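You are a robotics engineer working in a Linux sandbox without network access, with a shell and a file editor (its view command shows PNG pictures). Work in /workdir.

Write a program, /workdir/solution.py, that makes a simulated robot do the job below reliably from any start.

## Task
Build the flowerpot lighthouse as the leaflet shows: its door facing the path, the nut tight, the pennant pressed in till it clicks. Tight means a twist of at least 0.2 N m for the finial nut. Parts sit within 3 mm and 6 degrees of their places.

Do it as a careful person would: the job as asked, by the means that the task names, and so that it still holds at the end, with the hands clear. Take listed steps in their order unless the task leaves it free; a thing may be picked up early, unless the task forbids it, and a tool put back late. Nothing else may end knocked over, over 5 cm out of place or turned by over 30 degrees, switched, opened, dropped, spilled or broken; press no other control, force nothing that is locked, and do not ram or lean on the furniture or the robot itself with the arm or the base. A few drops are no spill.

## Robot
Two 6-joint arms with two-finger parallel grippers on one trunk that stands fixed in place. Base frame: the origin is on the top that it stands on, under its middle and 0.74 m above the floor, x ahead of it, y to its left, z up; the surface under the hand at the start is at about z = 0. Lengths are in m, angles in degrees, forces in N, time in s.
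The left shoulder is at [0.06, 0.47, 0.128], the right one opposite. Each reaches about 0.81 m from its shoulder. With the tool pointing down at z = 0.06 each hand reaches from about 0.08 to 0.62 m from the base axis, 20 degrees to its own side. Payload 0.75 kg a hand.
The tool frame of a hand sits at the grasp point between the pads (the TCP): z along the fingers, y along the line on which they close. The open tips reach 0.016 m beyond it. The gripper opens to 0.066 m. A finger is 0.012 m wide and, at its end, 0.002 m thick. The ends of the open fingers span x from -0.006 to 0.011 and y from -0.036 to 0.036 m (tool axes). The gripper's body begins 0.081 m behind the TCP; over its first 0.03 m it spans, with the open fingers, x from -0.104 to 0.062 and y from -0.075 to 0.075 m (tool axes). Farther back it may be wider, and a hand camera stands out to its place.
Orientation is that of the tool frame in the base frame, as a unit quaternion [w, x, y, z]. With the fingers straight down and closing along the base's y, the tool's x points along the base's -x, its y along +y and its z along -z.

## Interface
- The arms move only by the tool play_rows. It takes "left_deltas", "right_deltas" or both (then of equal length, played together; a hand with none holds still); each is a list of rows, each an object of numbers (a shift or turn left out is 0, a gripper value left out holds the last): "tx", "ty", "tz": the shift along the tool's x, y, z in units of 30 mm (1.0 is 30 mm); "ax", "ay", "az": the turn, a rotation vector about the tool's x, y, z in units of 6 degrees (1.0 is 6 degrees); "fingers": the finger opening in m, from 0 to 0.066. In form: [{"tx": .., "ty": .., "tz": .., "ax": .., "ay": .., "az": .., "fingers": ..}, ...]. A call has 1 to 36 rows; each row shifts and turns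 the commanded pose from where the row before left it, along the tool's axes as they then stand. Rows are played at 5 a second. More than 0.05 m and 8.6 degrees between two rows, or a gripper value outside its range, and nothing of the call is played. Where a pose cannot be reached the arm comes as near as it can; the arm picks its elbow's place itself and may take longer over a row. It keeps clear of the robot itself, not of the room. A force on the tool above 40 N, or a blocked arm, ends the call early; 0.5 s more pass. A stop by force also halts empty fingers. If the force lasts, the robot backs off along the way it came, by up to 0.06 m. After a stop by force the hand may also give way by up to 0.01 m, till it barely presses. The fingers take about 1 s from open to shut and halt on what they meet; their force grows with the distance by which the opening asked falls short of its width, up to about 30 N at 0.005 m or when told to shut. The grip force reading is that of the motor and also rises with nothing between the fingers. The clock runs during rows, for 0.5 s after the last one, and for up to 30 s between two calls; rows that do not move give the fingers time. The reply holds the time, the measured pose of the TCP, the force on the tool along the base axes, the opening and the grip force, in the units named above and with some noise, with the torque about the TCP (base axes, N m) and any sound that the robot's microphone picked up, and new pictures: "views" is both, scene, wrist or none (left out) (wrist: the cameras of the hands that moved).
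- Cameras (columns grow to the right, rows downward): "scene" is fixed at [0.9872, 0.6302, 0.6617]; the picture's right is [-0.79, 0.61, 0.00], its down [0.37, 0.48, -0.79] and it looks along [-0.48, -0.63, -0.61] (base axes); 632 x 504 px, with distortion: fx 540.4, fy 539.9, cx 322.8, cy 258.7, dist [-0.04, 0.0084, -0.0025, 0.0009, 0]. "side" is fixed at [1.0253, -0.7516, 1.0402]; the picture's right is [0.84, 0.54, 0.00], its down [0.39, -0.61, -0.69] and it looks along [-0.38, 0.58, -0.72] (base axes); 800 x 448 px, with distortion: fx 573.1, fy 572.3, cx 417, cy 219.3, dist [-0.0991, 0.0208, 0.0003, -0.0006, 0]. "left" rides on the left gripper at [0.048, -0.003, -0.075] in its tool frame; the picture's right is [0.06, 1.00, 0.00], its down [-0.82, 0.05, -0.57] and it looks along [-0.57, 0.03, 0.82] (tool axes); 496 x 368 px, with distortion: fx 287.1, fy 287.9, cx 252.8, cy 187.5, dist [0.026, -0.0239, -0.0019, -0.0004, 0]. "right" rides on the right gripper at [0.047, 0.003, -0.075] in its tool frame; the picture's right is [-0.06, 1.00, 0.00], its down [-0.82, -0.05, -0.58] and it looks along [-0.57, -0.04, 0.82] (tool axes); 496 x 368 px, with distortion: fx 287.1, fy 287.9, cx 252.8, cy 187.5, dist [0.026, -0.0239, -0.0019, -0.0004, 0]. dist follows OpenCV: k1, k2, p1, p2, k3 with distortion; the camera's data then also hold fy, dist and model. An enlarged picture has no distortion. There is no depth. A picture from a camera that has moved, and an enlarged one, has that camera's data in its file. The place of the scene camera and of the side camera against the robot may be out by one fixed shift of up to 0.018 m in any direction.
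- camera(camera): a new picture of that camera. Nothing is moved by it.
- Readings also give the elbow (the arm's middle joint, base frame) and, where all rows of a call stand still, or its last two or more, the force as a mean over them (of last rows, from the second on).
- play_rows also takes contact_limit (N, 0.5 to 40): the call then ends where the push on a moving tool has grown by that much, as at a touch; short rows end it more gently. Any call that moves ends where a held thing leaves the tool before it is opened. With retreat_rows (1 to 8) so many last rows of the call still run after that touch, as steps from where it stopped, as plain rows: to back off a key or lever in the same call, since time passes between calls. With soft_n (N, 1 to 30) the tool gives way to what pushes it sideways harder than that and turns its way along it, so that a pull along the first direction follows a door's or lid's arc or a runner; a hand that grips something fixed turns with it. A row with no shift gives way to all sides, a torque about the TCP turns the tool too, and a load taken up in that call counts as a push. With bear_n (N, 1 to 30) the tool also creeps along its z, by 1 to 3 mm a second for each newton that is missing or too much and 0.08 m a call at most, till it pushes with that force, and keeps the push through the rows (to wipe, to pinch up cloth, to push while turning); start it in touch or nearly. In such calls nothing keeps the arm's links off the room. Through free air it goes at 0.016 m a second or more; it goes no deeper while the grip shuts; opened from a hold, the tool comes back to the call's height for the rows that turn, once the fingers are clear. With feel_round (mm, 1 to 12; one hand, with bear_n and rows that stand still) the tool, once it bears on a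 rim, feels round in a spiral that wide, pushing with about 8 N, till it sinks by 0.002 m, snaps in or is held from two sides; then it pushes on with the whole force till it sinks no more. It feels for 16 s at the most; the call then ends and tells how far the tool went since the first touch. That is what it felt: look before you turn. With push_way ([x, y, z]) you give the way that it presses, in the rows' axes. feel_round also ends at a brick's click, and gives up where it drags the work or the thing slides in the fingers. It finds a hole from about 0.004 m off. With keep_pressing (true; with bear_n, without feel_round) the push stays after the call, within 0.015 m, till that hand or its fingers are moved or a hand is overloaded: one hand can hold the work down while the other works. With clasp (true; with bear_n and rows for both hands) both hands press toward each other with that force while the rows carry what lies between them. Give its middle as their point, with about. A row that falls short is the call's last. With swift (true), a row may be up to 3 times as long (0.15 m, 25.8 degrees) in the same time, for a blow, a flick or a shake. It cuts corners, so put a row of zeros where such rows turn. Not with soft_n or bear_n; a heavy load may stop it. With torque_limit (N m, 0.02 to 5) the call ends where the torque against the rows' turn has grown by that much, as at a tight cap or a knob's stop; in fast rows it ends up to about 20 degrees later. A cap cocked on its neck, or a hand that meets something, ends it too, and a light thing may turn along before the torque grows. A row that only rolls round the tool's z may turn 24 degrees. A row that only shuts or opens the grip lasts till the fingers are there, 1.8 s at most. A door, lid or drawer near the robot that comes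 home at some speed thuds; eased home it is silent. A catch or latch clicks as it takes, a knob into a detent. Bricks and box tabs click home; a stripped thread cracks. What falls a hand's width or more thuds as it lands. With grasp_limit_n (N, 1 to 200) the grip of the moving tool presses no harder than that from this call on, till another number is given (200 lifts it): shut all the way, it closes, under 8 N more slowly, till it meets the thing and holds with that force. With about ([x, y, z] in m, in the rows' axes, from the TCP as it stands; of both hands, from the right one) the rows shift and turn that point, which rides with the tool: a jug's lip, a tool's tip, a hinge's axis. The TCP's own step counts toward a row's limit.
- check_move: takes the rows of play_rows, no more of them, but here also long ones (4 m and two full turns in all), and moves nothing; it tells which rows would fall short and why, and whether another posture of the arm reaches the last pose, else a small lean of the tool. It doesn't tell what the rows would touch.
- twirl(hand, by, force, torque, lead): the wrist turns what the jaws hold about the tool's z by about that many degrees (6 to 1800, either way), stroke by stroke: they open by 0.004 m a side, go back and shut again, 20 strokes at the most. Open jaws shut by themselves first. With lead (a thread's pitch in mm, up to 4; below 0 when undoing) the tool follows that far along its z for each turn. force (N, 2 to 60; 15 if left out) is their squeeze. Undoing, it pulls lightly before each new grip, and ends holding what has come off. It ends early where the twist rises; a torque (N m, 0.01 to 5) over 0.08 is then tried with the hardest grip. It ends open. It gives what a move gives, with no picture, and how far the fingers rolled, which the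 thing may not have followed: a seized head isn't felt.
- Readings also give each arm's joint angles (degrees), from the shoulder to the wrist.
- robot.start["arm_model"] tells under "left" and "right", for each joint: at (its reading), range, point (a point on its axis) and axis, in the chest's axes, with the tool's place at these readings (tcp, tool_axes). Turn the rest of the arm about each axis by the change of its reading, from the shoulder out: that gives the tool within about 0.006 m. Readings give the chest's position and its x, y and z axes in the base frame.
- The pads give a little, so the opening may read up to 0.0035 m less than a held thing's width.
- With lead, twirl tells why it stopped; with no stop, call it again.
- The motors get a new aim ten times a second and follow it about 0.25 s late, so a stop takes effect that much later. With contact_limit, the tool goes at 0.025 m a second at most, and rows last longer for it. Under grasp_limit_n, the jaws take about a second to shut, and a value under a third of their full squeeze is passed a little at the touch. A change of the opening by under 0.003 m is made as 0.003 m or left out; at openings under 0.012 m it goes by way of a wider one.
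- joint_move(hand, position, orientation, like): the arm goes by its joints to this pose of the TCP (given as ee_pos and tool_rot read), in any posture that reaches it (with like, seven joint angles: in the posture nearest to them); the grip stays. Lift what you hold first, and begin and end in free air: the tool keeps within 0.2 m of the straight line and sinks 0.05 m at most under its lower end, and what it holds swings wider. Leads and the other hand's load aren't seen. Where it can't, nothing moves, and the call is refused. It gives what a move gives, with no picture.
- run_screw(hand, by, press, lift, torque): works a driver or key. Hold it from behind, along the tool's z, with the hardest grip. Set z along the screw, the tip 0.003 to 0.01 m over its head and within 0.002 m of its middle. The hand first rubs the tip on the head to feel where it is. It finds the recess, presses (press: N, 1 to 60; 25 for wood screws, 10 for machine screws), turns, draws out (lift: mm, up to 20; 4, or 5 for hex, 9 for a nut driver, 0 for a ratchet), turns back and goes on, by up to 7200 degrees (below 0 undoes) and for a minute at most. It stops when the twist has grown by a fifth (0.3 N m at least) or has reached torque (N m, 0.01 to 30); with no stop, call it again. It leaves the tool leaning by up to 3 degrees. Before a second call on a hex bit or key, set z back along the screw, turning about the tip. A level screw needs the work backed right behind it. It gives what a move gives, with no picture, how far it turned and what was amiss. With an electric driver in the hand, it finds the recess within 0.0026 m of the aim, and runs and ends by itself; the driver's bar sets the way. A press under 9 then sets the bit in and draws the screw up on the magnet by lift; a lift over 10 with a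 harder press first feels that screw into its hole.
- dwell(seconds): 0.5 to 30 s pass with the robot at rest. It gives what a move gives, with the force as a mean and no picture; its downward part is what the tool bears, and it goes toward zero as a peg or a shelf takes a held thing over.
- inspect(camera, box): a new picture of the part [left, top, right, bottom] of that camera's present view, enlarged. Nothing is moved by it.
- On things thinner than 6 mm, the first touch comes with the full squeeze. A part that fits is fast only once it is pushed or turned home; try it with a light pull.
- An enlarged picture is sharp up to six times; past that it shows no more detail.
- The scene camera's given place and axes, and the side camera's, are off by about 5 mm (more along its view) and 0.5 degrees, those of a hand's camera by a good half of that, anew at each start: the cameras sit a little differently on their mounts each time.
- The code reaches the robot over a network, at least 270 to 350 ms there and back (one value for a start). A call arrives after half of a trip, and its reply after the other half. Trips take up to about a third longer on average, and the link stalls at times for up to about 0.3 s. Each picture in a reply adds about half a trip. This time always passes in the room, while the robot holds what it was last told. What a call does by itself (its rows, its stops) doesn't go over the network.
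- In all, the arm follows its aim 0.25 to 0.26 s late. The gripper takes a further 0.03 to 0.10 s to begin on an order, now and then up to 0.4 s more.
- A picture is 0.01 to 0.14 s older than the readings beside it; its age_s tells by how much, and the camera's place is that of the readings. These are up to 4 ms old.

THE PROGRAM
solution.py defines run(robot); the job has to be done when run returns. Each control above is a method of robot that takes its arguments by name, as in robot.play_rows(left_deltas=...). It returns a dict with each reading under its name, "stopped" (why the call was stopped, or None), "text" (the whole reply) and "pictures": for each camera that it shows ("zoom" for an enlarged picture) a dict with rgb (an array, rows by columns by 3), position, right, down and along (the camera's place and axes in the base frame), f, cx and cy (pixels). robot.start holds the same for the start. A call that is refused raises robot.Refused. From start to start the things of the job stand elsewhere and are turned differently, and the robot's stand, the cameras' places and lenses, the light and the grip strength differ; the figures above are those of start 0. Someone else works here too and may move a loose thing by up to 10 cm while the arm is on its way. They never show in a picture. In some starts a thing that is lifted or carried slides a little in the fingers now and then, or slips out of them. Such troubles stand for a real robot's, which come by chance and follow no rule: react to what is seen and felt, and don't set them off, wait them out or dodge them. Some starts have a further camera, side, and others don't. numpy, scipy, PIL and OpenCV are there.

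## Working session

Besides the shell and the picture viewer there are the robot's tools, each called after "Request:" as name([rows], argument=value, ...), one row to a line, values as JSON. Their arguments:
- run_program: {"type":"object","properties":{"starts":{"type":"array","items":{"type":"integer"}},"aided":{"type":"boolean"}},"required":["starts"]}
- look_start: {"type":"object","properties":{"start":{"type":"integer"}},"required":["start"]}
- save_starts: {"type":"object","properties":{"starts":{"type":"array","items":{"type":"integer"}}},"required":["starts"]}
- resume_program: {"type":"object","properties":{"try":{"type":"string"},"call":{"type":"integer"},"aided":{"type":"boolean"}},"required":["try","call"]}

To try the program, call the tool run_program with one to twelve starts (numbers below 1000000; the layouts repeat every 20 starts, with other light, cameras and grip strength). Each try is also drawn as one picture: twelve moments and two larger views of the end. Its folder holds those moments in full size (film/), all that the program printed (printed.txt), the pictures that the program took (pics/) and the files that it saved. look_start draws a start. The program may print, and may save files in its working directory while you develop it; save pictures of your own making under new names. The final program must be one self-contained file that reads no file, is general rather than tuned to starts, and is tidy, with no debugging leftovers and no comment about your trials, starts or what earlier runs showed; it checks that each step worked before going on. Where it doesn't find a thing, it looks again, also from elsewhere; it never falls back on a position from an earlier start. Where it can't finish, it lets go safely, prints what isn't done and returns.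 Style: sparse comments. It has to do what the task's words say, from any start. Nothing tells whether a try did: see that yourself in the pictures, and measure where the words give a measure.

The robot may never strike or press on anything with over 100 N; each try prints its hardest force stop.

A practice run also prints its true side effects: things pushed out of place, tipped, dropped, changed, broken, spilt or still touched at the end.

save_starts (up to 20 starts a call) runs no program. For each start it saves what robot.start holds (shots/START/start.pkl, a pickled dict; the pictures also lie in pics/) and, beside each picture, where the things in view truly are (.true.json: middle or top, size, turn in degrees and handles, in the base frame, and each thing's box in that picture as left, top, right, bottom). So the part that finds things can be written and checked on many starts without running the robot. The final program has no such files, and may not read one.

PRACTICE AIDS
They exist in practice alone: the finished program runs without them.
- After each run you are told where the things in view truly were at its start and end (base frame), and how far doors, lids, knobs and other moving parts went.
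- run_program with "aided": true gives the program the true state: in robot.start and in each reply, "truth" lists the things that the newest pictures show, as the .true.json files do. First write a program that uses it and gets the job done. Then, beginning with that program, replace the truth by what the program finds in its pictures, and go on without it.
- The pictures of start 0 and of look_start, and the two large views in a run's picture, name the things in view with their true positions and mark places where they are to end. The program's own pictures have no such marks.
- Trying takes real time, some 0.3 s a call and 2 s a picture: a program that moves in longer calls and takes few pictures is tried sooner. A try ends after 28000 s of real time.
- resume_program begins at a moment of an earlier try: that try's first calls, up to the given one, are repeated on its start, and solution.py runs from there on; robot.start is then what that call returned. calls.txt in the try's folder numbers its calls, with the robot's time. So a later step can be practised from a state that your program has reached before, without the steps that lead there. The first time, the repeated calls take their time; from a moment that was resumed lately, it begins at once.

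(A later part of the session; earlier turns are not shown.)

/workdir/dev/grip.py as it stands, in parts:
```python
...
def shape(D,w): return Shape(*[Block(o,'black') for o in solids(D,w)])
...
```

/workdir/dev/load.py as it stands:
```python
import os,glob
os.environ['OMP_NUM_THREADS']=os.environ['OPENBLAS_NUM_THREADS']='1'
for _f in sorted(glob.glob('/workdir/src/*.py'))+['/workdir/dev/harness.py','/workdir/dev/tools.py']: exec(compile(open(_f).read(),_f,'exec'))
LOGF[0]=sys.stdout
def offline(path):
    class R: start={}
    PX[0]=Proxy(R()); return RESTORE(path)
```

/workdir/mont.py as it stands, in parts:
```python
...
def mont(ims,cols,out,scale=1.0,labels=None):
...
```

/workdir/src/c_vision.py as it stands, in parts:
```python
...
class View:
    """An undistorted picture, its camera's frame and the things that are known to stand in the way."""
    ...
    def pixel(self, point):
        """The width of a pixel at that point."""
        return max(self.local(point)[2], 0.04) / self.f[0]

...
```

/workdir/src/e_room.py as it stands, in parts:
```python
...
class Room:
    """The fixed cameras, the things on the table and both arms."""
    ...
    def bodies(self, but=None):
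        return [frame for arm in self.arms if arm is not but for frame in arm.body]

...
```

Request:
run_program(starts=[10,11,12,13,14,15,16,17,18,19], aided=true)

```text
start 10: the program ran to its end; ended at 90 s after 60 calls; force stops 0; side effects: none; picture: runs/030_start10/film.png
truly, at the start (base frame, m): lighthouse base middle [0.497, -0.003, 0.116], turned 88.0 degrees; large tower pot middle [0.63, -0.346, 0.04], turned 2.0 degrees; medium tower pot middle [0.431, -0.295, 0.036], turned -99.0 degrees; small tower pot middle [0.516, -0.163, 0.032], turned -3.0 degrees; wooden spacer middle [0.511, -0.358, 0.028], turned -32.0 degrees; wooden spacer middle [0.652, -0.148, 0.019], turned -61.0 degrees; gallery saucer middle [0.388, 0.263, 0.016], turned 11.0 degrees; lamp bead middle [0.332, 0.342, 0.011], turned 62.0 degrees; lantern tube middle [0.563, 0.137, 0.022], turned -132.0 degrees; lantern roof middle [0.444, 0.162, 0.019], turned -67.0 degrees; toy hut middle [0.612, 0.216, 0.029], turned -75.0 degrees; toy tree middle [0.644, 0.281, 0.04], turned -142.0 degrees; finial nut middle [0.434, 0.403, 0.017], turned 172.0 degrees; blue pennant middle [0.556, 0.323, 0.013], turned -145.0 degrees; leaflet middle [0.213, -0.036, 0.133], turned 84.0 degrees; ware board middle [0.513, 0.268, 0.012], turned 89.0 degrees
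truly, at the end (base frame, m): lighthouse base middle [0.497, -0.003, 0.116], turned 88.0 degrees; large tower pot middle [0.63, -0.346, 0.04], turned 2.0 degrees; medium tower pot middle [0.431, -0.295, 0.036], turned -99.0 degrees; small tower pot middle [0.516, -0.163, 0.032], turned -3.0 degrees; wooden spacer middle [0.511, -0.358, 0.028], turned -32.0 degrees; wooden spacer middle [0.652, -0.148, 0.019], turned -61.0 degrees; gallery saucer middle [0.388, 0.263, 0.016], turned 11.0 degrees; lamp bead middle [0.332, 0.342, 0.011], turned 62.0 degrees; lantern tube middle [0.563, 0.137, 0.022], turned -132.0 degrees; lantern roof middle [0.444, 0.162, 0.019], turned -67.0 degrees; toy hut middle [0.612, 0.216, 0.029], turned -75.0 degrees; toy tree middle [0.644, 0.281, 0.04], turned -142.0 degrees; finial nut middle [0.434, 0.403, 0.017], turned 172.0 degrees; blue pennant middle [0.556, 0.323, 0.013], turned -145.0 degrees; tea towel middle [0.317, 0.554, 0.018], its own corners [[0.324, 0.54, 0.001], [0.37, 0.646, 0.005], [0.362, 0.639, 0.014], [0.209, 0.478, 0.001]], 30% lying open; ware board middle [0.501, -0.28, 0.005], turned 93.0 degrees
{'scene': 9, 'side': 11}
cpu 0.9782390590000001

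start 11: the program ran to its end; ended at 92 s after 55 calls; force stops 0; side effects: none; picture: runs/030_start11/film.png
truly, at the start (base frame, m): lighthouse base middle [0.472, -0.104, 0.116], turned 90.0 degrees; large tower pot middle [0.43, -0.315, 0.04], turned -44.0 degrees; medium tower pot middle [0.489, -0.473, 0.036], turned -87.0 degrees; small tower pot middle [0.617, -0.327, 0.032], turned -43.0 degrees; wooden spacer middle [0.534, -0.376, 0.028], turned -120.0 degrees; wooden spacer middle [0.602, -0.479, 0.028], turned -154.0 degrees; gallery saucer middle [0.376, 0.151, 0.016], turned 5.0 degrees; lamp bead middle [0.385, 0.244, 0.02], turned 131.0 degrees; lantern tube middle [0.425, 0.036, 0.021], turned -168.0 degrees; lantern roof middle [0.582, 0.285, 0.019], turned 96.0 degrees; toy hut middle [0.549, 0.029, 0.024], turned -76.0 degrees; toy tree middle [0.538, 0.213, 0.04], turned 98.0 degrees; finial nut middle [0.432, 0.303, 0.017], turned 70.0 degrees; blue pennant middle [0.48, 0.049, 0.01], turned -51.0 degrees; leaflet middle [0.196, -0.087, 0.133], turned 83.0 degrees; ware board middle [0.5, 0.17, 0.012], turned 90.0 degrees
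truly, at the end (base frame, m): lighthouse base middle [0.472, -0.104, 0.116], turned 90.0 degrees; large tower pot middle [0.43, -0.315, 0.04], turned -44.0 degrees; medium tower pot middle [0.489, -0.473, 0.036], turned -87.0 degrees; small tower pot middle [0.617, -0.327, 0.032], turned -43.0 degrees; wooden spacer middle [0.534, -0.376, 0.028], turned -120.0 degrees; wooden spacer middle [0.602, -0.479, 0.028], turned -154.0 degrees; gallery saucer middle [0.376, 0.151, 0.016], turned 5.0 degrees; lamp bead middle [0.385, 0.244, 0.02], turned 131.0 degrees; lantern tube middle [0.425, 0.036, 0.021], turned -168.0 degrees; lantern roof middle [0.582, 0.285, 0.019], turned 96.0 degrees; toy hut middle [0.549, 0.029, 0.024], turned -76.0 degrees; toy tree middle [0.538, 0.213, 0.04], turned 98.0 degrees; finial nut middle [0.432, 0.303, 0.017], turned 70.0 degrees; blue pennant middle [0.48, 0.049, 0.01], turned -51.0 degrees; tea towel middle [0.317, 0.454, 0.018], its own corners [[0.324, 0.44, 0.001], [0.37, 0.546, 0.005], [0.362, 0.539, 0.014], [0.209, 0.378, 0.001]], 30% lying open; ware board middle [0.488, -0.388, 0.005], turned 91.0 degrees
{'scene': 8, 'side': 7}
cpu 0.8942511999999999

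start 12: the program ran to its end; ended at 83 s after 58 calls; force stops 0; side effects: none; picture: runs/030_start12/film.png
truly, at the start (base frame, m): lighthouse base middle [0.538, -0.1, 0.116], turned -142.0 degrees; large tower pot middle [0.511, -0.279, 0.04], turned -86.0 degrees; medium tower pot middle [0.507, -0.478, 0.036], turned -171.0 degrees; small tower pot middle [0.61, -0.334, 0.032], turned -148.0 degrees; wooden spacer middle [0.596, -0.25, 0.028], turned -86.0 degrees; wooden spacer middle [0.655, -0.256, 0.028], turned -60.0 degrees; gallery saucer middle [0.44, 0.112, 0.016], turned 0.0 degrees; lamp bead middle [0.423, 0.27, 0.02], turned -129.0 degrees; lantern tube middle [0.698, 0.205, 0.025], turned -178.0 degrees; lantern roof middle [0.562, 0.18, 0.019], turned 96.0 degrees; toy hut middle [0.605, 0.117, 0.029], turned -54.0 degrees; toy tree middle [0.631, 0.227, 0.04], turned -126.0 degrees; finial nut middle [0.489, 0.192, 0.022], turned 166.0 degrees; blue pennant middle [0.608, 0.295, 0.008], turned -64.0 degrees; leaflet middle [0.171, 0.83, 0.133], turned 90.0 degrees; tea towel middle [0.367, 0.454, 0.018], its own corners [[0.374, 0.44, 0.001], [0.42, 0.546, 0.005], [0.412, 0.539, 0.014], [0.259, 0.378, 0.001]], 30% lying open
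truly, at the end (base frame, m): lighthouse base middle [0.538, -0.1, 0.116], turned -142.0 degrees; large tower pot middle [0.511, -0.279, 0.04], turned -86.0 degrees; medium tower pot middle [0.507, -0.478, 0.036], turned -171.0 degrees; small tower pot middle [0.61, -0.334, 0.032], turned -148.0 degrees; wooden spacer middle [0.596, -0.25, 0.028], turned -86.0 degrees; wooden spacer middle [0.655, -0.256, 0.028], turned -60.0 degrees; gallery saucer middle [0.44, 0.112, 0.016], turned 0.0 degrees; lamp bead middle [0.423, 0.27, 0.02], turned -129.0 degrees; lantern tube middle [0.698, 0.205, 0.025], turned -178.0 degrees; lantern roof middle [0.562, 0.18, 0.019], turned 96.0 degrees; toy hut middle [0.605, 0.117, 0.029], turned -54.0 degrees; toy tree middle [0.631, 0.227, 0.04], turned -126.0 degrees; finial nut middle [0.489, 0.192, 0.022], turned 166.0 degrees; blue pennant middle [0.608, 0.295, 0.008], turned -64.0 degrees; tea towel middle [0.367, 0.454, 0.018], its own corners [[0.374, 0.44, 0.001], [0.42, 0.546, 0.005], [0.412, 0.539, 0.014], [0.259, 0.378, 0.001]], 30% lying open; ware board middle [0.544, -0.364, 0.005], turned 95.0 degrees
{'scene': 8, 'side': 10}
cpu 0.8936519869999999

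start 13: the program ran to its end; ended at 92 s after 60 calls; force stops 0; side effects: none; picture: runs/030_start13/film.png
truly, at the start (base frame, m): lighthouse base middle [0.476, -0.087, 0.116], turned 163.0 degrees; large tower pot middle [0.656, -0.422, 0.038], turned 15.0 degrees; medium tower pot middle [0.463, -0.438, 0.036], turned 175.0 degrees; small tower pot middle [0.624, -0.315, 0.032], turned 32.0 degrees; wooden spacer middle [0.548, -0.276, 0.028], turned -89.0 degrees; wooden spacer middle [0.542, -0.464, 0.028], turned -64.0 degrees; gallery saucer middle [0.39, 0.171, 0.016], turned -132.0 degrees; lamp bead middle [0.263, 0.131, 0.011], turned -110.0 degrees; lantern tube middle [0.651, 0.123, 0.022], turned -92.0 degrees; lantern roof middle [0.469, 0.08, 0.019], turned 167.0 degrees; toy hut middle [0.566, 0.301, 0.026], turned 151.0 degrees; toy tree middle [0.456, 0.282, 0.04], turned 70.0 degrees; finial nut middle [0.563, 0.217, 0.022], turned -94.0 degrees; blue pennant middle [0.621, 0.278, 0.013], turned -108.0 degrees; leaflet middle [0.187, -0.124, 0.133], turned 89.0 degrees; leaflet middle [0.121, 0.83, 0.133], turned 90.0 degrees
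truly, at the end (base frame, m): lighthouse base middle [0.476, -0.087, 0.116], turned 163.0 degrees; large tower pot middle [0.656, -0.422, 0.038], turned 15.0 degrees; medium tower pot middle [0.463, -0.438, 0.036], turned 175.0 degrees; small tower pot middle [0.624, -0.315, 0.032], turned 32.0 degrees; wooden spacer middle [0.548, -0.276, 0.028], turned -89.0 degrees; wooden spacer middle [0.542, -0.464, 0.028], turned -64.0 degrees; gallery saucer middle [0.39, 0.171, 0.016], turned -132.0 degrees; lamp bead middle [0.263, 0.131, 0.011], turned -110.0 degrees; lantern tube middle [0.651, 0.123, 0.022], turned -92.0 degrees; lantern roof middle [0.469, 0.08, 0.019], turned 167.0 degrees; toy hut middle [0.566, 0.301, 0.026], turned 151.0 degrees; toy tree middle [0.456, 0.282, 0.04], turned 70.0 degrees; finial nut middle [0.563, 0.217, 0.022], turned -94.0 degrees; blue pennant middle [0.621, 0.278, 0.013], turned -108.0 degrees; tea towel middle [0.317, 0.454, 0.018], its own corners [[0.324, 0.44, 0.001], [0.37, 0.546, 0.005], [0.362, 0.539, 0.014], [0.209, 0.378, 0.001]], 30% lying open; ware board middle [0.499, -0.391, 0.005], turned 92.0 degrees
{'scene': 10, 'side': 10}
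cpu 0.9595464820000001

start 14: the program ran to its end; ended at 87 s after 59 calls; force stops 0; side effects: none; picture: runs/030_start14/film.png
truly, at the start (base frame, m): lighthouse base middle [0.471, -0.038, 0.116], turned -178.0 degrees; large tower pot middle [0.442, -0.237, 0.04], turned -62.0 degrees; medium tower pot middle [0.486, -0.388, 0.036], turned -38.0 degrees; small tower pot middle [0.647, -0.428, 0.029], turned -137.0 degrees; wooden spacer middle [0.635, -0.29, 0.028], turned 48.0 degrees; wooden spacer middle [0.565, -0.379, 0.028], turned 176.0 degrees; gallery saucer middle [0.398, 0.144, 0.016], turned 63.0 degrees; lamp bead middle [0.317, 0.251, 0.011], turned 162.0 degrees; lantern tube middle [0.598, 0.314, 0.025], turned 60.0 degrees; lantern roof middle [0.637, 0.119, 0.019], turned -120.0 degrees; toy hut middle [0.638, 0.24, 0.029], turned 156.0 degrees; toy tree middle [0.48, 0.321, 0.031], turned 126.0 degrees; finial nut middle [0.534, 0.233, 0.022], turned -140.0 degrees; blue pennant middle [0.535, 0.162, 0.013], turned 112.0 degrees; leaflet middle [0.232, -0.054, 0.133], turned 92.0 degrees; ware board middle [0.507, 0.197, 0.012], turned 94.0 degrees
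truly, at the end (base frame, m): lighthouse base middle [0.471, -0.038, 0.116], turned -178.0 degrees; large tower pot middle [0.442, -0.237, 0.04], turned -62.0 degrees; medium tower pot middle [0.486, -0.388, 0.036], turned -38.0 degrees; small tower pot middle [0.647, -0.428, 0.029], turned -137.0 degrees; wooden spacer middle [0.635, -0.29, 0.028], turned 48.0 degrees; wooden spacer middle [0.565, -0.379, 0.028], turned 176.0 degrees; gallery saucer middle [0.398, 0.144, 0.016], turned 63.0 degrees; lamp bead middle [0.317, 0.251, 0.011], turned 162.0 degrees; lantern tube middle [0.598, 0.314, 0.025], turned 60.0 degrees; lantern roof middle [0.637, 0.119, 0.019], turned -120.0 degrees; toy hut middle [0.638, 0.24, 0.029], turned 156.0 degrees; toy tree middle [0.48, 0.321, 0.031], turned 126.0 degrees; finial nut middle [0.534, 0.233, 0.022], turned -140.0 degrees; blue pennant middle [0.535, 0.162, 0.013], turned 112.0 degrees; tea towel middle [0.317, 0.504, 0.018], its own corners [[0.324, 0.49, 0.001], [0.37, 0.596, 0.005], [0.362, 0.589, 0.014], [0.209, 0.428, 0.001]], 30% lying open; ware board middle [0.496, -0.321, 0.005], turned 88.0 degrees
{'scene': 9, 'side': 10}
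cpu 0.9576848029999999

start 15: the program ran to its end; ended at 84 s after 56 calls; force stops 0; side effects: none; picture: runs/030_start15/film.png
truly, at the start (base frame, m): lighthouse base middle [0.502, -0.1, 0.116], turned -3.0 degrees; large tower pot middle [0.429, -0.447, 0.04], turned -42.0 degrees; medium tower pot middle [0.651, -0.466, 0.032], turned -133.0 degrees; small tower pot middle [0.633, -0.315, 0.032], turned -22.0 degrees; wooden spacer middle [0.436, -0.361, 0.028], turned -76.0 degrees; wooden spacer middle [0.592, -0.383, 0.028], turned -65.0 degrees; gallery saucer middle [0.421, 0.112, 0.016], turned 178.0 degrees; lamp bead middle [0.364, 0.272, 0.02], turned -108.0 degrees; lantern tube middle [0.655, 0.147, 0.021], turned -175.0 degrees; lantern roof middle [0.591, 0.271, 0.019], turned -71.0 degrees; toy hut middle [0.424, 0.325, 0.016], turned 98.0 degrees; toy tree middle [0.426, 0.226, 0.04], turned 73.0 degrees; finial nut middle [0.614, 0.064, 0.022], turned 61.0 degrees; blue pennant middle [0.55, 0.026, 0.004], turned -66.0 degrees; leaflet middle [0.193, -0.08, 0.133], turned 88.0 degrees; ware board middle [0.5, 0.17, 0.012], turned 90.0 degrees
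truly, at the end (base frame, m): lighthouse base middle [0.502, -0.1, 0.116], turned -3.0 degrees; large tower pot middle [0.429, -0.447, 0.04], turned -42.0 degrees; medium tower pot middle [0.651, -0.466, 0.032], turned -133.0 degrees; small tower pot middle [0.633, -0.315, 0.032], turned -22.0 degrees; wooden spacer middle [0.436, -0.361, 0.028], turned -76.0 degrees; wooden spacer middle [0.592, -0.383, 0.028], turned -65.0 degrees; gallery saucer middle [0.421, 0.112, 0.016], turned 178.0 degrees; lamp bead middle [0.364, 0.272, 0.02], turned -108.0 degrees; lantern tube middle [0.655, 0.147, 0.021], turned -175.0 degrees; lantern roof middle [0.591, 0.271, 0.019], turned -71.0 degrees; toy hut middle [0.424, 0.325, 0.016], turned 98.0 degrees; toy tree middle [0.426, 0.226, 0.04], turned 73.0 degrees; finial nut middle [0.614, 0.064, 0.022], turned 61.0 degrees; blue pennant middle [0.55, 0.026, 0.004], turned -66.0 degrees; tea towel middle [0.317, 0.454, 0.018], its own corners [[0.324, 0.44, 0.001], [0.37, 0.546, 0.005], [0.362, 0.539, 0.014], [0.209, 0.378, 0.001]], 30% lying open; ware board middle [0.503, -0.352, 0.005], turned 89.0 degrees
{'scene': 8, 'side': 8}
cpu 0.885921207

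start 16: the program ran to its end; ended at 91 s after 56 calls; force stops 0; side effects: none; picture: runs/030_start16/film.png
truly, at the start (base frame, m): lighthouse base middle [0.537, -0.012, 0.116], turned 161.0 degrees; large tower pot middle [0.52, -0.281, 0.04], turned -12.0 degrees; medium tower pot middle [0.425, -0.33, 0.036], turned 90.0 degrees; small tower pot middle [0.619, -0.353, 0.032], turned 17.0 degrees; wooden spacer middle [0.594, -0.189, 0.028], turned -84.0 degrees; wooden spacer middle [0.457, -0.401, 0.019], turned 100.0 degrees; gallery saucer middle [0.368, 0.361, 0.016], turned 6.0 degrees; lamp bead middle [0.415, 0.289, 0.02], turned -107.0 degrees; lantern tube middle [0.49, 0.178, 0.025], turned 88.0 degrees; lantern roof middle [0.496, 0.268, 0.019], turned 5.0 degrees; toy hut middle [0.613, 0.333, 0.029], turned -171.0 degrees; toy tree middle [0.536, 0.344, 0.04], turned -24.0 degrees; finial nut middle [0.547, 0.207, 0.022], turned -156.0 degrees; blue pennant middle [0.591, 0.2, 0.013], turned 126.0 degrees; leaflet middle [0.189, -0.011, 0.133], turned 83.0 degrees; ware board middle [0.492, 0.253, 0.012], turned 88.0 degrees
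truly, at the end (base frame, m): lighthouse base middle [0.537, -0.012, 0.116], turned 161.0 degrees; large tower pot middle [0.52, -0.281, 0.04], turned -12.0 degrees; medium tower pot middle [0.425, -0.33, 0.036], turned 90.0 degrees; small tower pot middle [0.619, -0.353, 0.032], turned 17.0 degrees; wooden spacer middle [0.594, -0.189, 0.028], turned -84.0 degrees; wooden spacer middle [0.457, -0.401, 0.019], turned 100.0 degrees; gallery saucer middle [0.368, 0.361, 0.016], turned 6.0 degrees; lamp bead middle [0.415, 0.289, 0.02], turned -107.0 degrees; lantern tube middle [0.49, 0.178, 0.025], turned 88.0 degrees; lantern roof middle [0.496, 0.268, 0.019], turned 5.0 degrees; toy hut middle [0.613, 0.333, 0.029], turned -171.0 degrees; toy tree middle [0.536, 0.344, 0.04], turned -24.0 degrees; finial nut middle [0.547, 0.207, 0.022], turned -156.0 degrees; blue pennant middle [0.591, 0.2, 0.013], turned 126.0 degrees; tea towel middle [0.317, 0.554, 0.018], its own corners [[0.324, 0.54, 0.001], [0.37, 0.646, 0.005], [0.362, 0.639, 0.014], [0.209, 0.478, 0.001]], 30% lying open; ware board middle [0.5, -0.27, 0.005], turned 90.0 degrees
{'scene': 8, 'side': 8}
cpu 0.866286535

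start 17: the program ran to its end; ended at 96 s after 59 calls; force stops 0; side effects: none; picture: runs/030_start17/film.png
truly, at the start (base frame, m): lighthouse base middle [0.57, 0.045, 0.116], turned 159.0 degrees; large tower pot middle [0.656, -0.252, 0.038], turned 46.0 degrees; medium tower pot middle [0.467, -0.24, 0.036], turned -94.0 degrees; small tower pot middle [0.657, -0.142, 0.029], turned -16.0 degrees; wooden spacer middle [0.535, -0.273, 0.028], turned 139.0 degrees; wooden spacer middle [0.46, -0.311, 0.028], turned -46.0 degrees; gallery saucer middle [0.365, 0.358, 0.016], turned 73.0 degrees; lamp bead middle [0.349, 0.428, 0.011], turned -43.0 degrees; lantern tube middle [0.646, 0.204, 0.021], turned -33.0 degrees; lantern roof middle [0.486, 0.225, 0.019], turned 21.0 degrees; toy hut middle [0.595, 0.435, 0.029], turned 132.0 degrees; toy tree middle [0.499, 0.438, 0.04], turned 11.0 degrees; finial nut middle [0.454, 0.351, 0.022], turned -132.0 degrees; blue pennant middle [0.519, 0.282, 0.013], turned 171.0 degrees; leaflet middle [0.216, -0.074, 0.133], turned 94.0 degrees; ware board middle [0.501, -0.231, 0.005], turned 91.0 degrees
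truly, at the end (base frame, m): lighthouse base middle [0.57, 0.045, 0.116], turned 159.0 degrees; large tower pot middle [0.656, -0.252, 0.038], turned 46.0 degrees; medium tower pot middle [0.467, -0.24, 0.036], turned -94.0 degrees; small tower pot middle [0.657, -0.142, 0.029], turned -16.0 degrees; wooden spacer middle [0.535, -0.273, 0.028], turned 139.0 degrees; wooden spacer middle [0.46, -0.311, 0.028], turned -46.0 degrees; gallery saucer middle [0.365, 0.358, 0.016], turned 73.0 degrees; lamp bead middle [0.349, 0.428, 0.011], turned -43.0 degrees; lantern tube middle [0.646, 0.204, 0.021], turned -33.0 degrees; lantern roof middle [0.486, 0.225, 0.019], turned 21.0 degrees; toy hut middle [0.595, 0.435, 0.029], turned 132.0 degrees; toy tree middle [0.499, 0.438, 0.04], turned 11.0 degrees; finial nut middle [0.454, 0.351, 0.022], turned -132.0 degrees; blue pennant middle [0.519, 0.282, 0.013], turned 171.0 degrees; tea towel middle [0.317, 0.604, 0.018], its own corners [[0.324, 0.59, 0.001], [0.37, 0.696, 0.005], [0.362, 0.689, 0.014], [0.209, 0.528, 0.001]], 30% lying open; ware board middle [0.503, 0.332, 0.012], turned 90.0 degrees
{'scene': 11, 'side': 8}
cpu 0.967512377

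start 18: the program ran to its end; ended at 89 s after 62 calls; force stops 0; side effects: none; picture: runs/030_start18/film.png
truly, at the start (base frame, m): lighthouse base middle [0.529, 0.008, 0.116], turned 160.0 degrees; large tower pot middle [0.424, -0.248, 0.04], turned 139.0 degrees; medium tower pot middle [0.447, -0.36, 0.036], turned -91.0 degrees; small tower pot middle [0.625, -0.265, 0.032], turned 161.0 degrees; wooden spacer middle [0.599, -0.41, 0.009], turned 179.0 degrees; wooden spacer middle [0.587, -0.178, 0.028], turned -1.0 degrees; gallery saucer middle [0.34, 0.305, 0.012], turned -97.0 degrees; lamp bead middle [0.323, 0.371, 0.011], turned -47.0 degrees; lantern tube middle [0.546, 0.398, 0.023], turned -102.0 degrees; lantern roof middle [0.442, 0.165, 0.019], turned 35.0 degrees; toy hut middle [0.625, 0.176, 0.029], turned 26.0 degrees; toy tree middle [0.638, 0.349, 0.04], turned 144.0 degrees; finial nut middle [0.509, 0.117, 0.011], turned 146.0 degrees; blue pennant middle [0.437, 0.281, 0.013], turned 83.0 degrees; leaflet middle [0.214, 0.011, 0.133], turned 91.0 degrees; ware board middle [0.491, -0.275, 0.005], turned 94.0 degrees
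truly, at the end (base frame, m): lighthouse base middle [0.529, 0.008, 0.116], turned 160.0 degrees; large tower pot middle [0.424, -0.248, 0.04], turned 139.0 degrees; medium tower pot middle [0.447, -0.36, 0.036], turned -91.0 degrees; small tower pot middle [0.625, -0.265, 0.032], turned 161.0 degrees; wooden spacer middle [0.599, -0.41, 0.009], turned 179.0 degrees; wooden spacer middle [0.587, -0.178, 0.028], turned -1.0 degrees; gallery saucer middle [0.34, 0.305, 0.012], turned -97.0 degrees; lamp bead middle [0.323, 0.371, 0.011], turned -47.0 degrees; lantern tube middle [0.546, 0.398, 0.023], turned -102.0 degrees; lantern roof middle [0.442, 0.165, 0.019], turned 35.0 degrees; toy hut middle [0.625, 0.176, 0.029], turned 26.0 degrees; toy tree middle [0.638, 0.349, 0.04], turned 144.0 degrees; finial nut middle [0.509, 0.117, 0.011], turned 146.0 degrees; blue pennant middle [0.437, 0.281, 0.013], turned 83.0 degrees; tea towel middle [0.317, 0.554, 0.018], its own corners [[0.324, 0.54, 0.001], [0.37, 0.646, 0.005], [0.362, 0.639, 0.014], [0.209, 0.478, 0.001]], 30% lying open; ware board middle [0.491, -0.275, 0.005], turned 94.0 degrees
{'scene': 11, 'side': 11}
cpu 0.960905823

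start 19: the program ran to its end; ended at 86 s after 59 calls; force stops 0; side effects: none; picture: runs/030_start19/film.png
truly, at the start (base frame, m): lighthouse base middle [0.578, -0.087, 0.116], turned 144.0 degrees; large tower pot middle [0.479, -0.32, 0.04], turned 95.0 degrees; medium tower pot middle [0.488, -0.434, 0.036], turned 95.0 degrees; small tower pot middle [0.625, -0.48, 0.032], turned -114.0 degrees; wooden spacer middle [0.641, -0.392, 0.028], turned -31.0 degrees; wooden spacer middle [0.562, -0.409, 0.028], turned -172.0 degrees; gallery saucer middle [0.465, 0.095, 0.016], turned 90.0 degrees; lamp bead middle [0.442, 0.178, 0.02], turned 49.0 degrees; lantern tube middle [0.55, 0.095, 0.025], turned 90.0 degrees; lantern roof middle [0.574, 0.176, 0.019], turned -99.0 degrees; toy hut middle [0.684, 0.074, 0.029], turned -89.0 degrees; toy tree middle [0.664, 0.241, 0.04], turned 80.0 degrees; finial nut middle [0.586, 0.304, 0.017], turned 1.0 degrees; blue pennant middle [0.502, 0.177, 0.013], turned 61.0 degrees; leaflet middle [0.281, 0.0, 0.133], turned 89.0 degrees; ware board middle [0.55, 0.17, 0.012], turned 90.0 degrees
truly, at the end (base frame, m): lighthouse base middle [0.578, -0.087, 0.116], turned 144.0 degrees; large tower pot middle [0.479, -0.32, 0.04], turned 95.0 degrees; medium tower pot middle [0.488, -0.434, 0.036], turned 95.0 degrees; small tower pot middle [0.625, -0.48, 0.032], turned -114.0 degrees; wooden spacer middle [0.641, -0.392, 0.028], turned -31.0 degrees; wooden spacer middle [0.562, -0.409, 0.028], turned -172.0 degrees; gallery saucer middle [0.465, 0.095, 0.016], turned 90.0 degrees; lamp bead middle [0.442, 0.178, 0.02], turned 49.0 degrees; lantern tube middle [0.55, 0.095, 0.025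], turned 90.0 degrees; lantern roof middle [0.574, 0.176, 0.019], turned -99.0 degrees; toy hut middle [0.684, 0.074, 0.029], turned -89.0 degrees; toy tree middle [0.664, 0.241, 0.04], turned 80.0 degrees; finial nut middle [0.586, 0.304, 0.017], turned 1.0 degrees; blue pennant middle [0.502, 0.177, 0.013], turned 61.0 degrees; tea towel middle [0.367, 0.454, 0.018], its own corners [[0.374, 0.44, 0.001], [0.42, 0.546, 0.005], [0.412, 0.539, 0.014], [0.259, 0.378, 0.001]], 30% lying open; ware board middle [0.558, -0.368, 0.005], turned 95.0 degrees
{'scene': 9, 'side': 10}
cpu 0.983106874
```

```bash
cd /workdir; ls runs | tail -21 | tr '\n' ' '
```

```text
028_start0 029_start0 029_start1 029_start2 029_start3 029_start4 029_start5 029_start6 029_start7 029_start8 029_start9 030_start10 030_start11 030_start12 030_start13 030_start14 030_start15 030_start16 030_start17 030_start18 030_start19 
```

```bash
cd /workdir
cat > dev/data.py <<'EOF'
def data(s): return pickle.load(open(glob.glob(f'/workdir/runs/0[23][90]_start{s}/data.pkl')[0],'rb'))
class Fake:
    """Replays gathered tiles."""
    def __init__(s,D): s.D=D; s.start=D['start']; s.k={n:0 for n in D['tiles']}
    def inspect(s,camera,box):
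        t=s.D['tiles'][camera]; p=t[s.k[camera]%len(t)][0]; s.k[camera]+=1; return {'pictures':{'zoom':p}}
def all_truth(D):
    return list(D['start']['truth'])+[t for n in D['tiles'] for _,tr in D['tiles'][n] for t in tr or []]
def mosaic(room,D,name):
    tiles=[p for p,_ in D['tiles'][name]]; f=np.median([p['f'] for p in tiles]); size=np.array(tiles[0]['rgb'].shape[1::-1])
    lo=np.min([-np.array([p['cx'],p['cy']])*f/p['f'] for p in tiles],0); hi=np.max([(size-(p['cx'],p['cy']))*f/p['f'] for p in tiles],0)
    rgb=np.zeros((*(hi-lo).astype(int)[::-1],3),np.uint8)
    for p in tiles:
        k=f/p['f']; cv2.warpAffine(p['rgb'],np.array([[k,0,-lo[0]-k*p['cx']],[0,k,-lo[1]-k*p['cy']]]),rgb.shape[1::-1],rgb,borderMode=cv2.BORDER_TRANSPARENT)
    return View(dict(rgb=rgb,f=f,cx=-lo[0],cy=-lo[1]),room.cameras[name],room.bodies())
EOF
python3 - <<'EOF'
exec(open('/workdir/dev/load.py').read()); exec(open('/workdir/dev/data.py').read())
ims=[]
for s in (3,11):
    D=data(s); room=Room(Fake(D))
    for n in room.cameras:
        v=mosaic(room,D,n); print(v.size,v.f,v.pixel(np.array([.5,0,0]))*1000,[p['rgb'].mean().round() for p,_ in D['tiles'][n]]); ims.append(v.rgb[:,:,::-1])
mont(ims,2,'/tmp/m.png',0.45)
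EOF
```

```text
[1739 1807] [1937.2 1937.2] 0.6149159757928484 [127.0, 146.0, 177.0, 100.0, 124.0, 138.0, 125.0, 131.0, 92.0, 58.0]
[1838 1416] [2606.2 2606.2] 0.6151060737210856 [123.0, 115.0, 100.0, 84.0, 158.0, 145.0, 153.0, 139.0, 119.0, 127.0, 144.0]
[1725 1425] [1791.35 1791.35] 0.6150232673100713 [142.0, 168.0, 175.0, 145.0, 151.0, 118.0, 158.0, 72.0]
[1856 1271] [2826.8 2826.8] 0.6547261430241907 [136.0, 155.0, 130.0, 142.0, 99.0, 144.0, 79.0]
```

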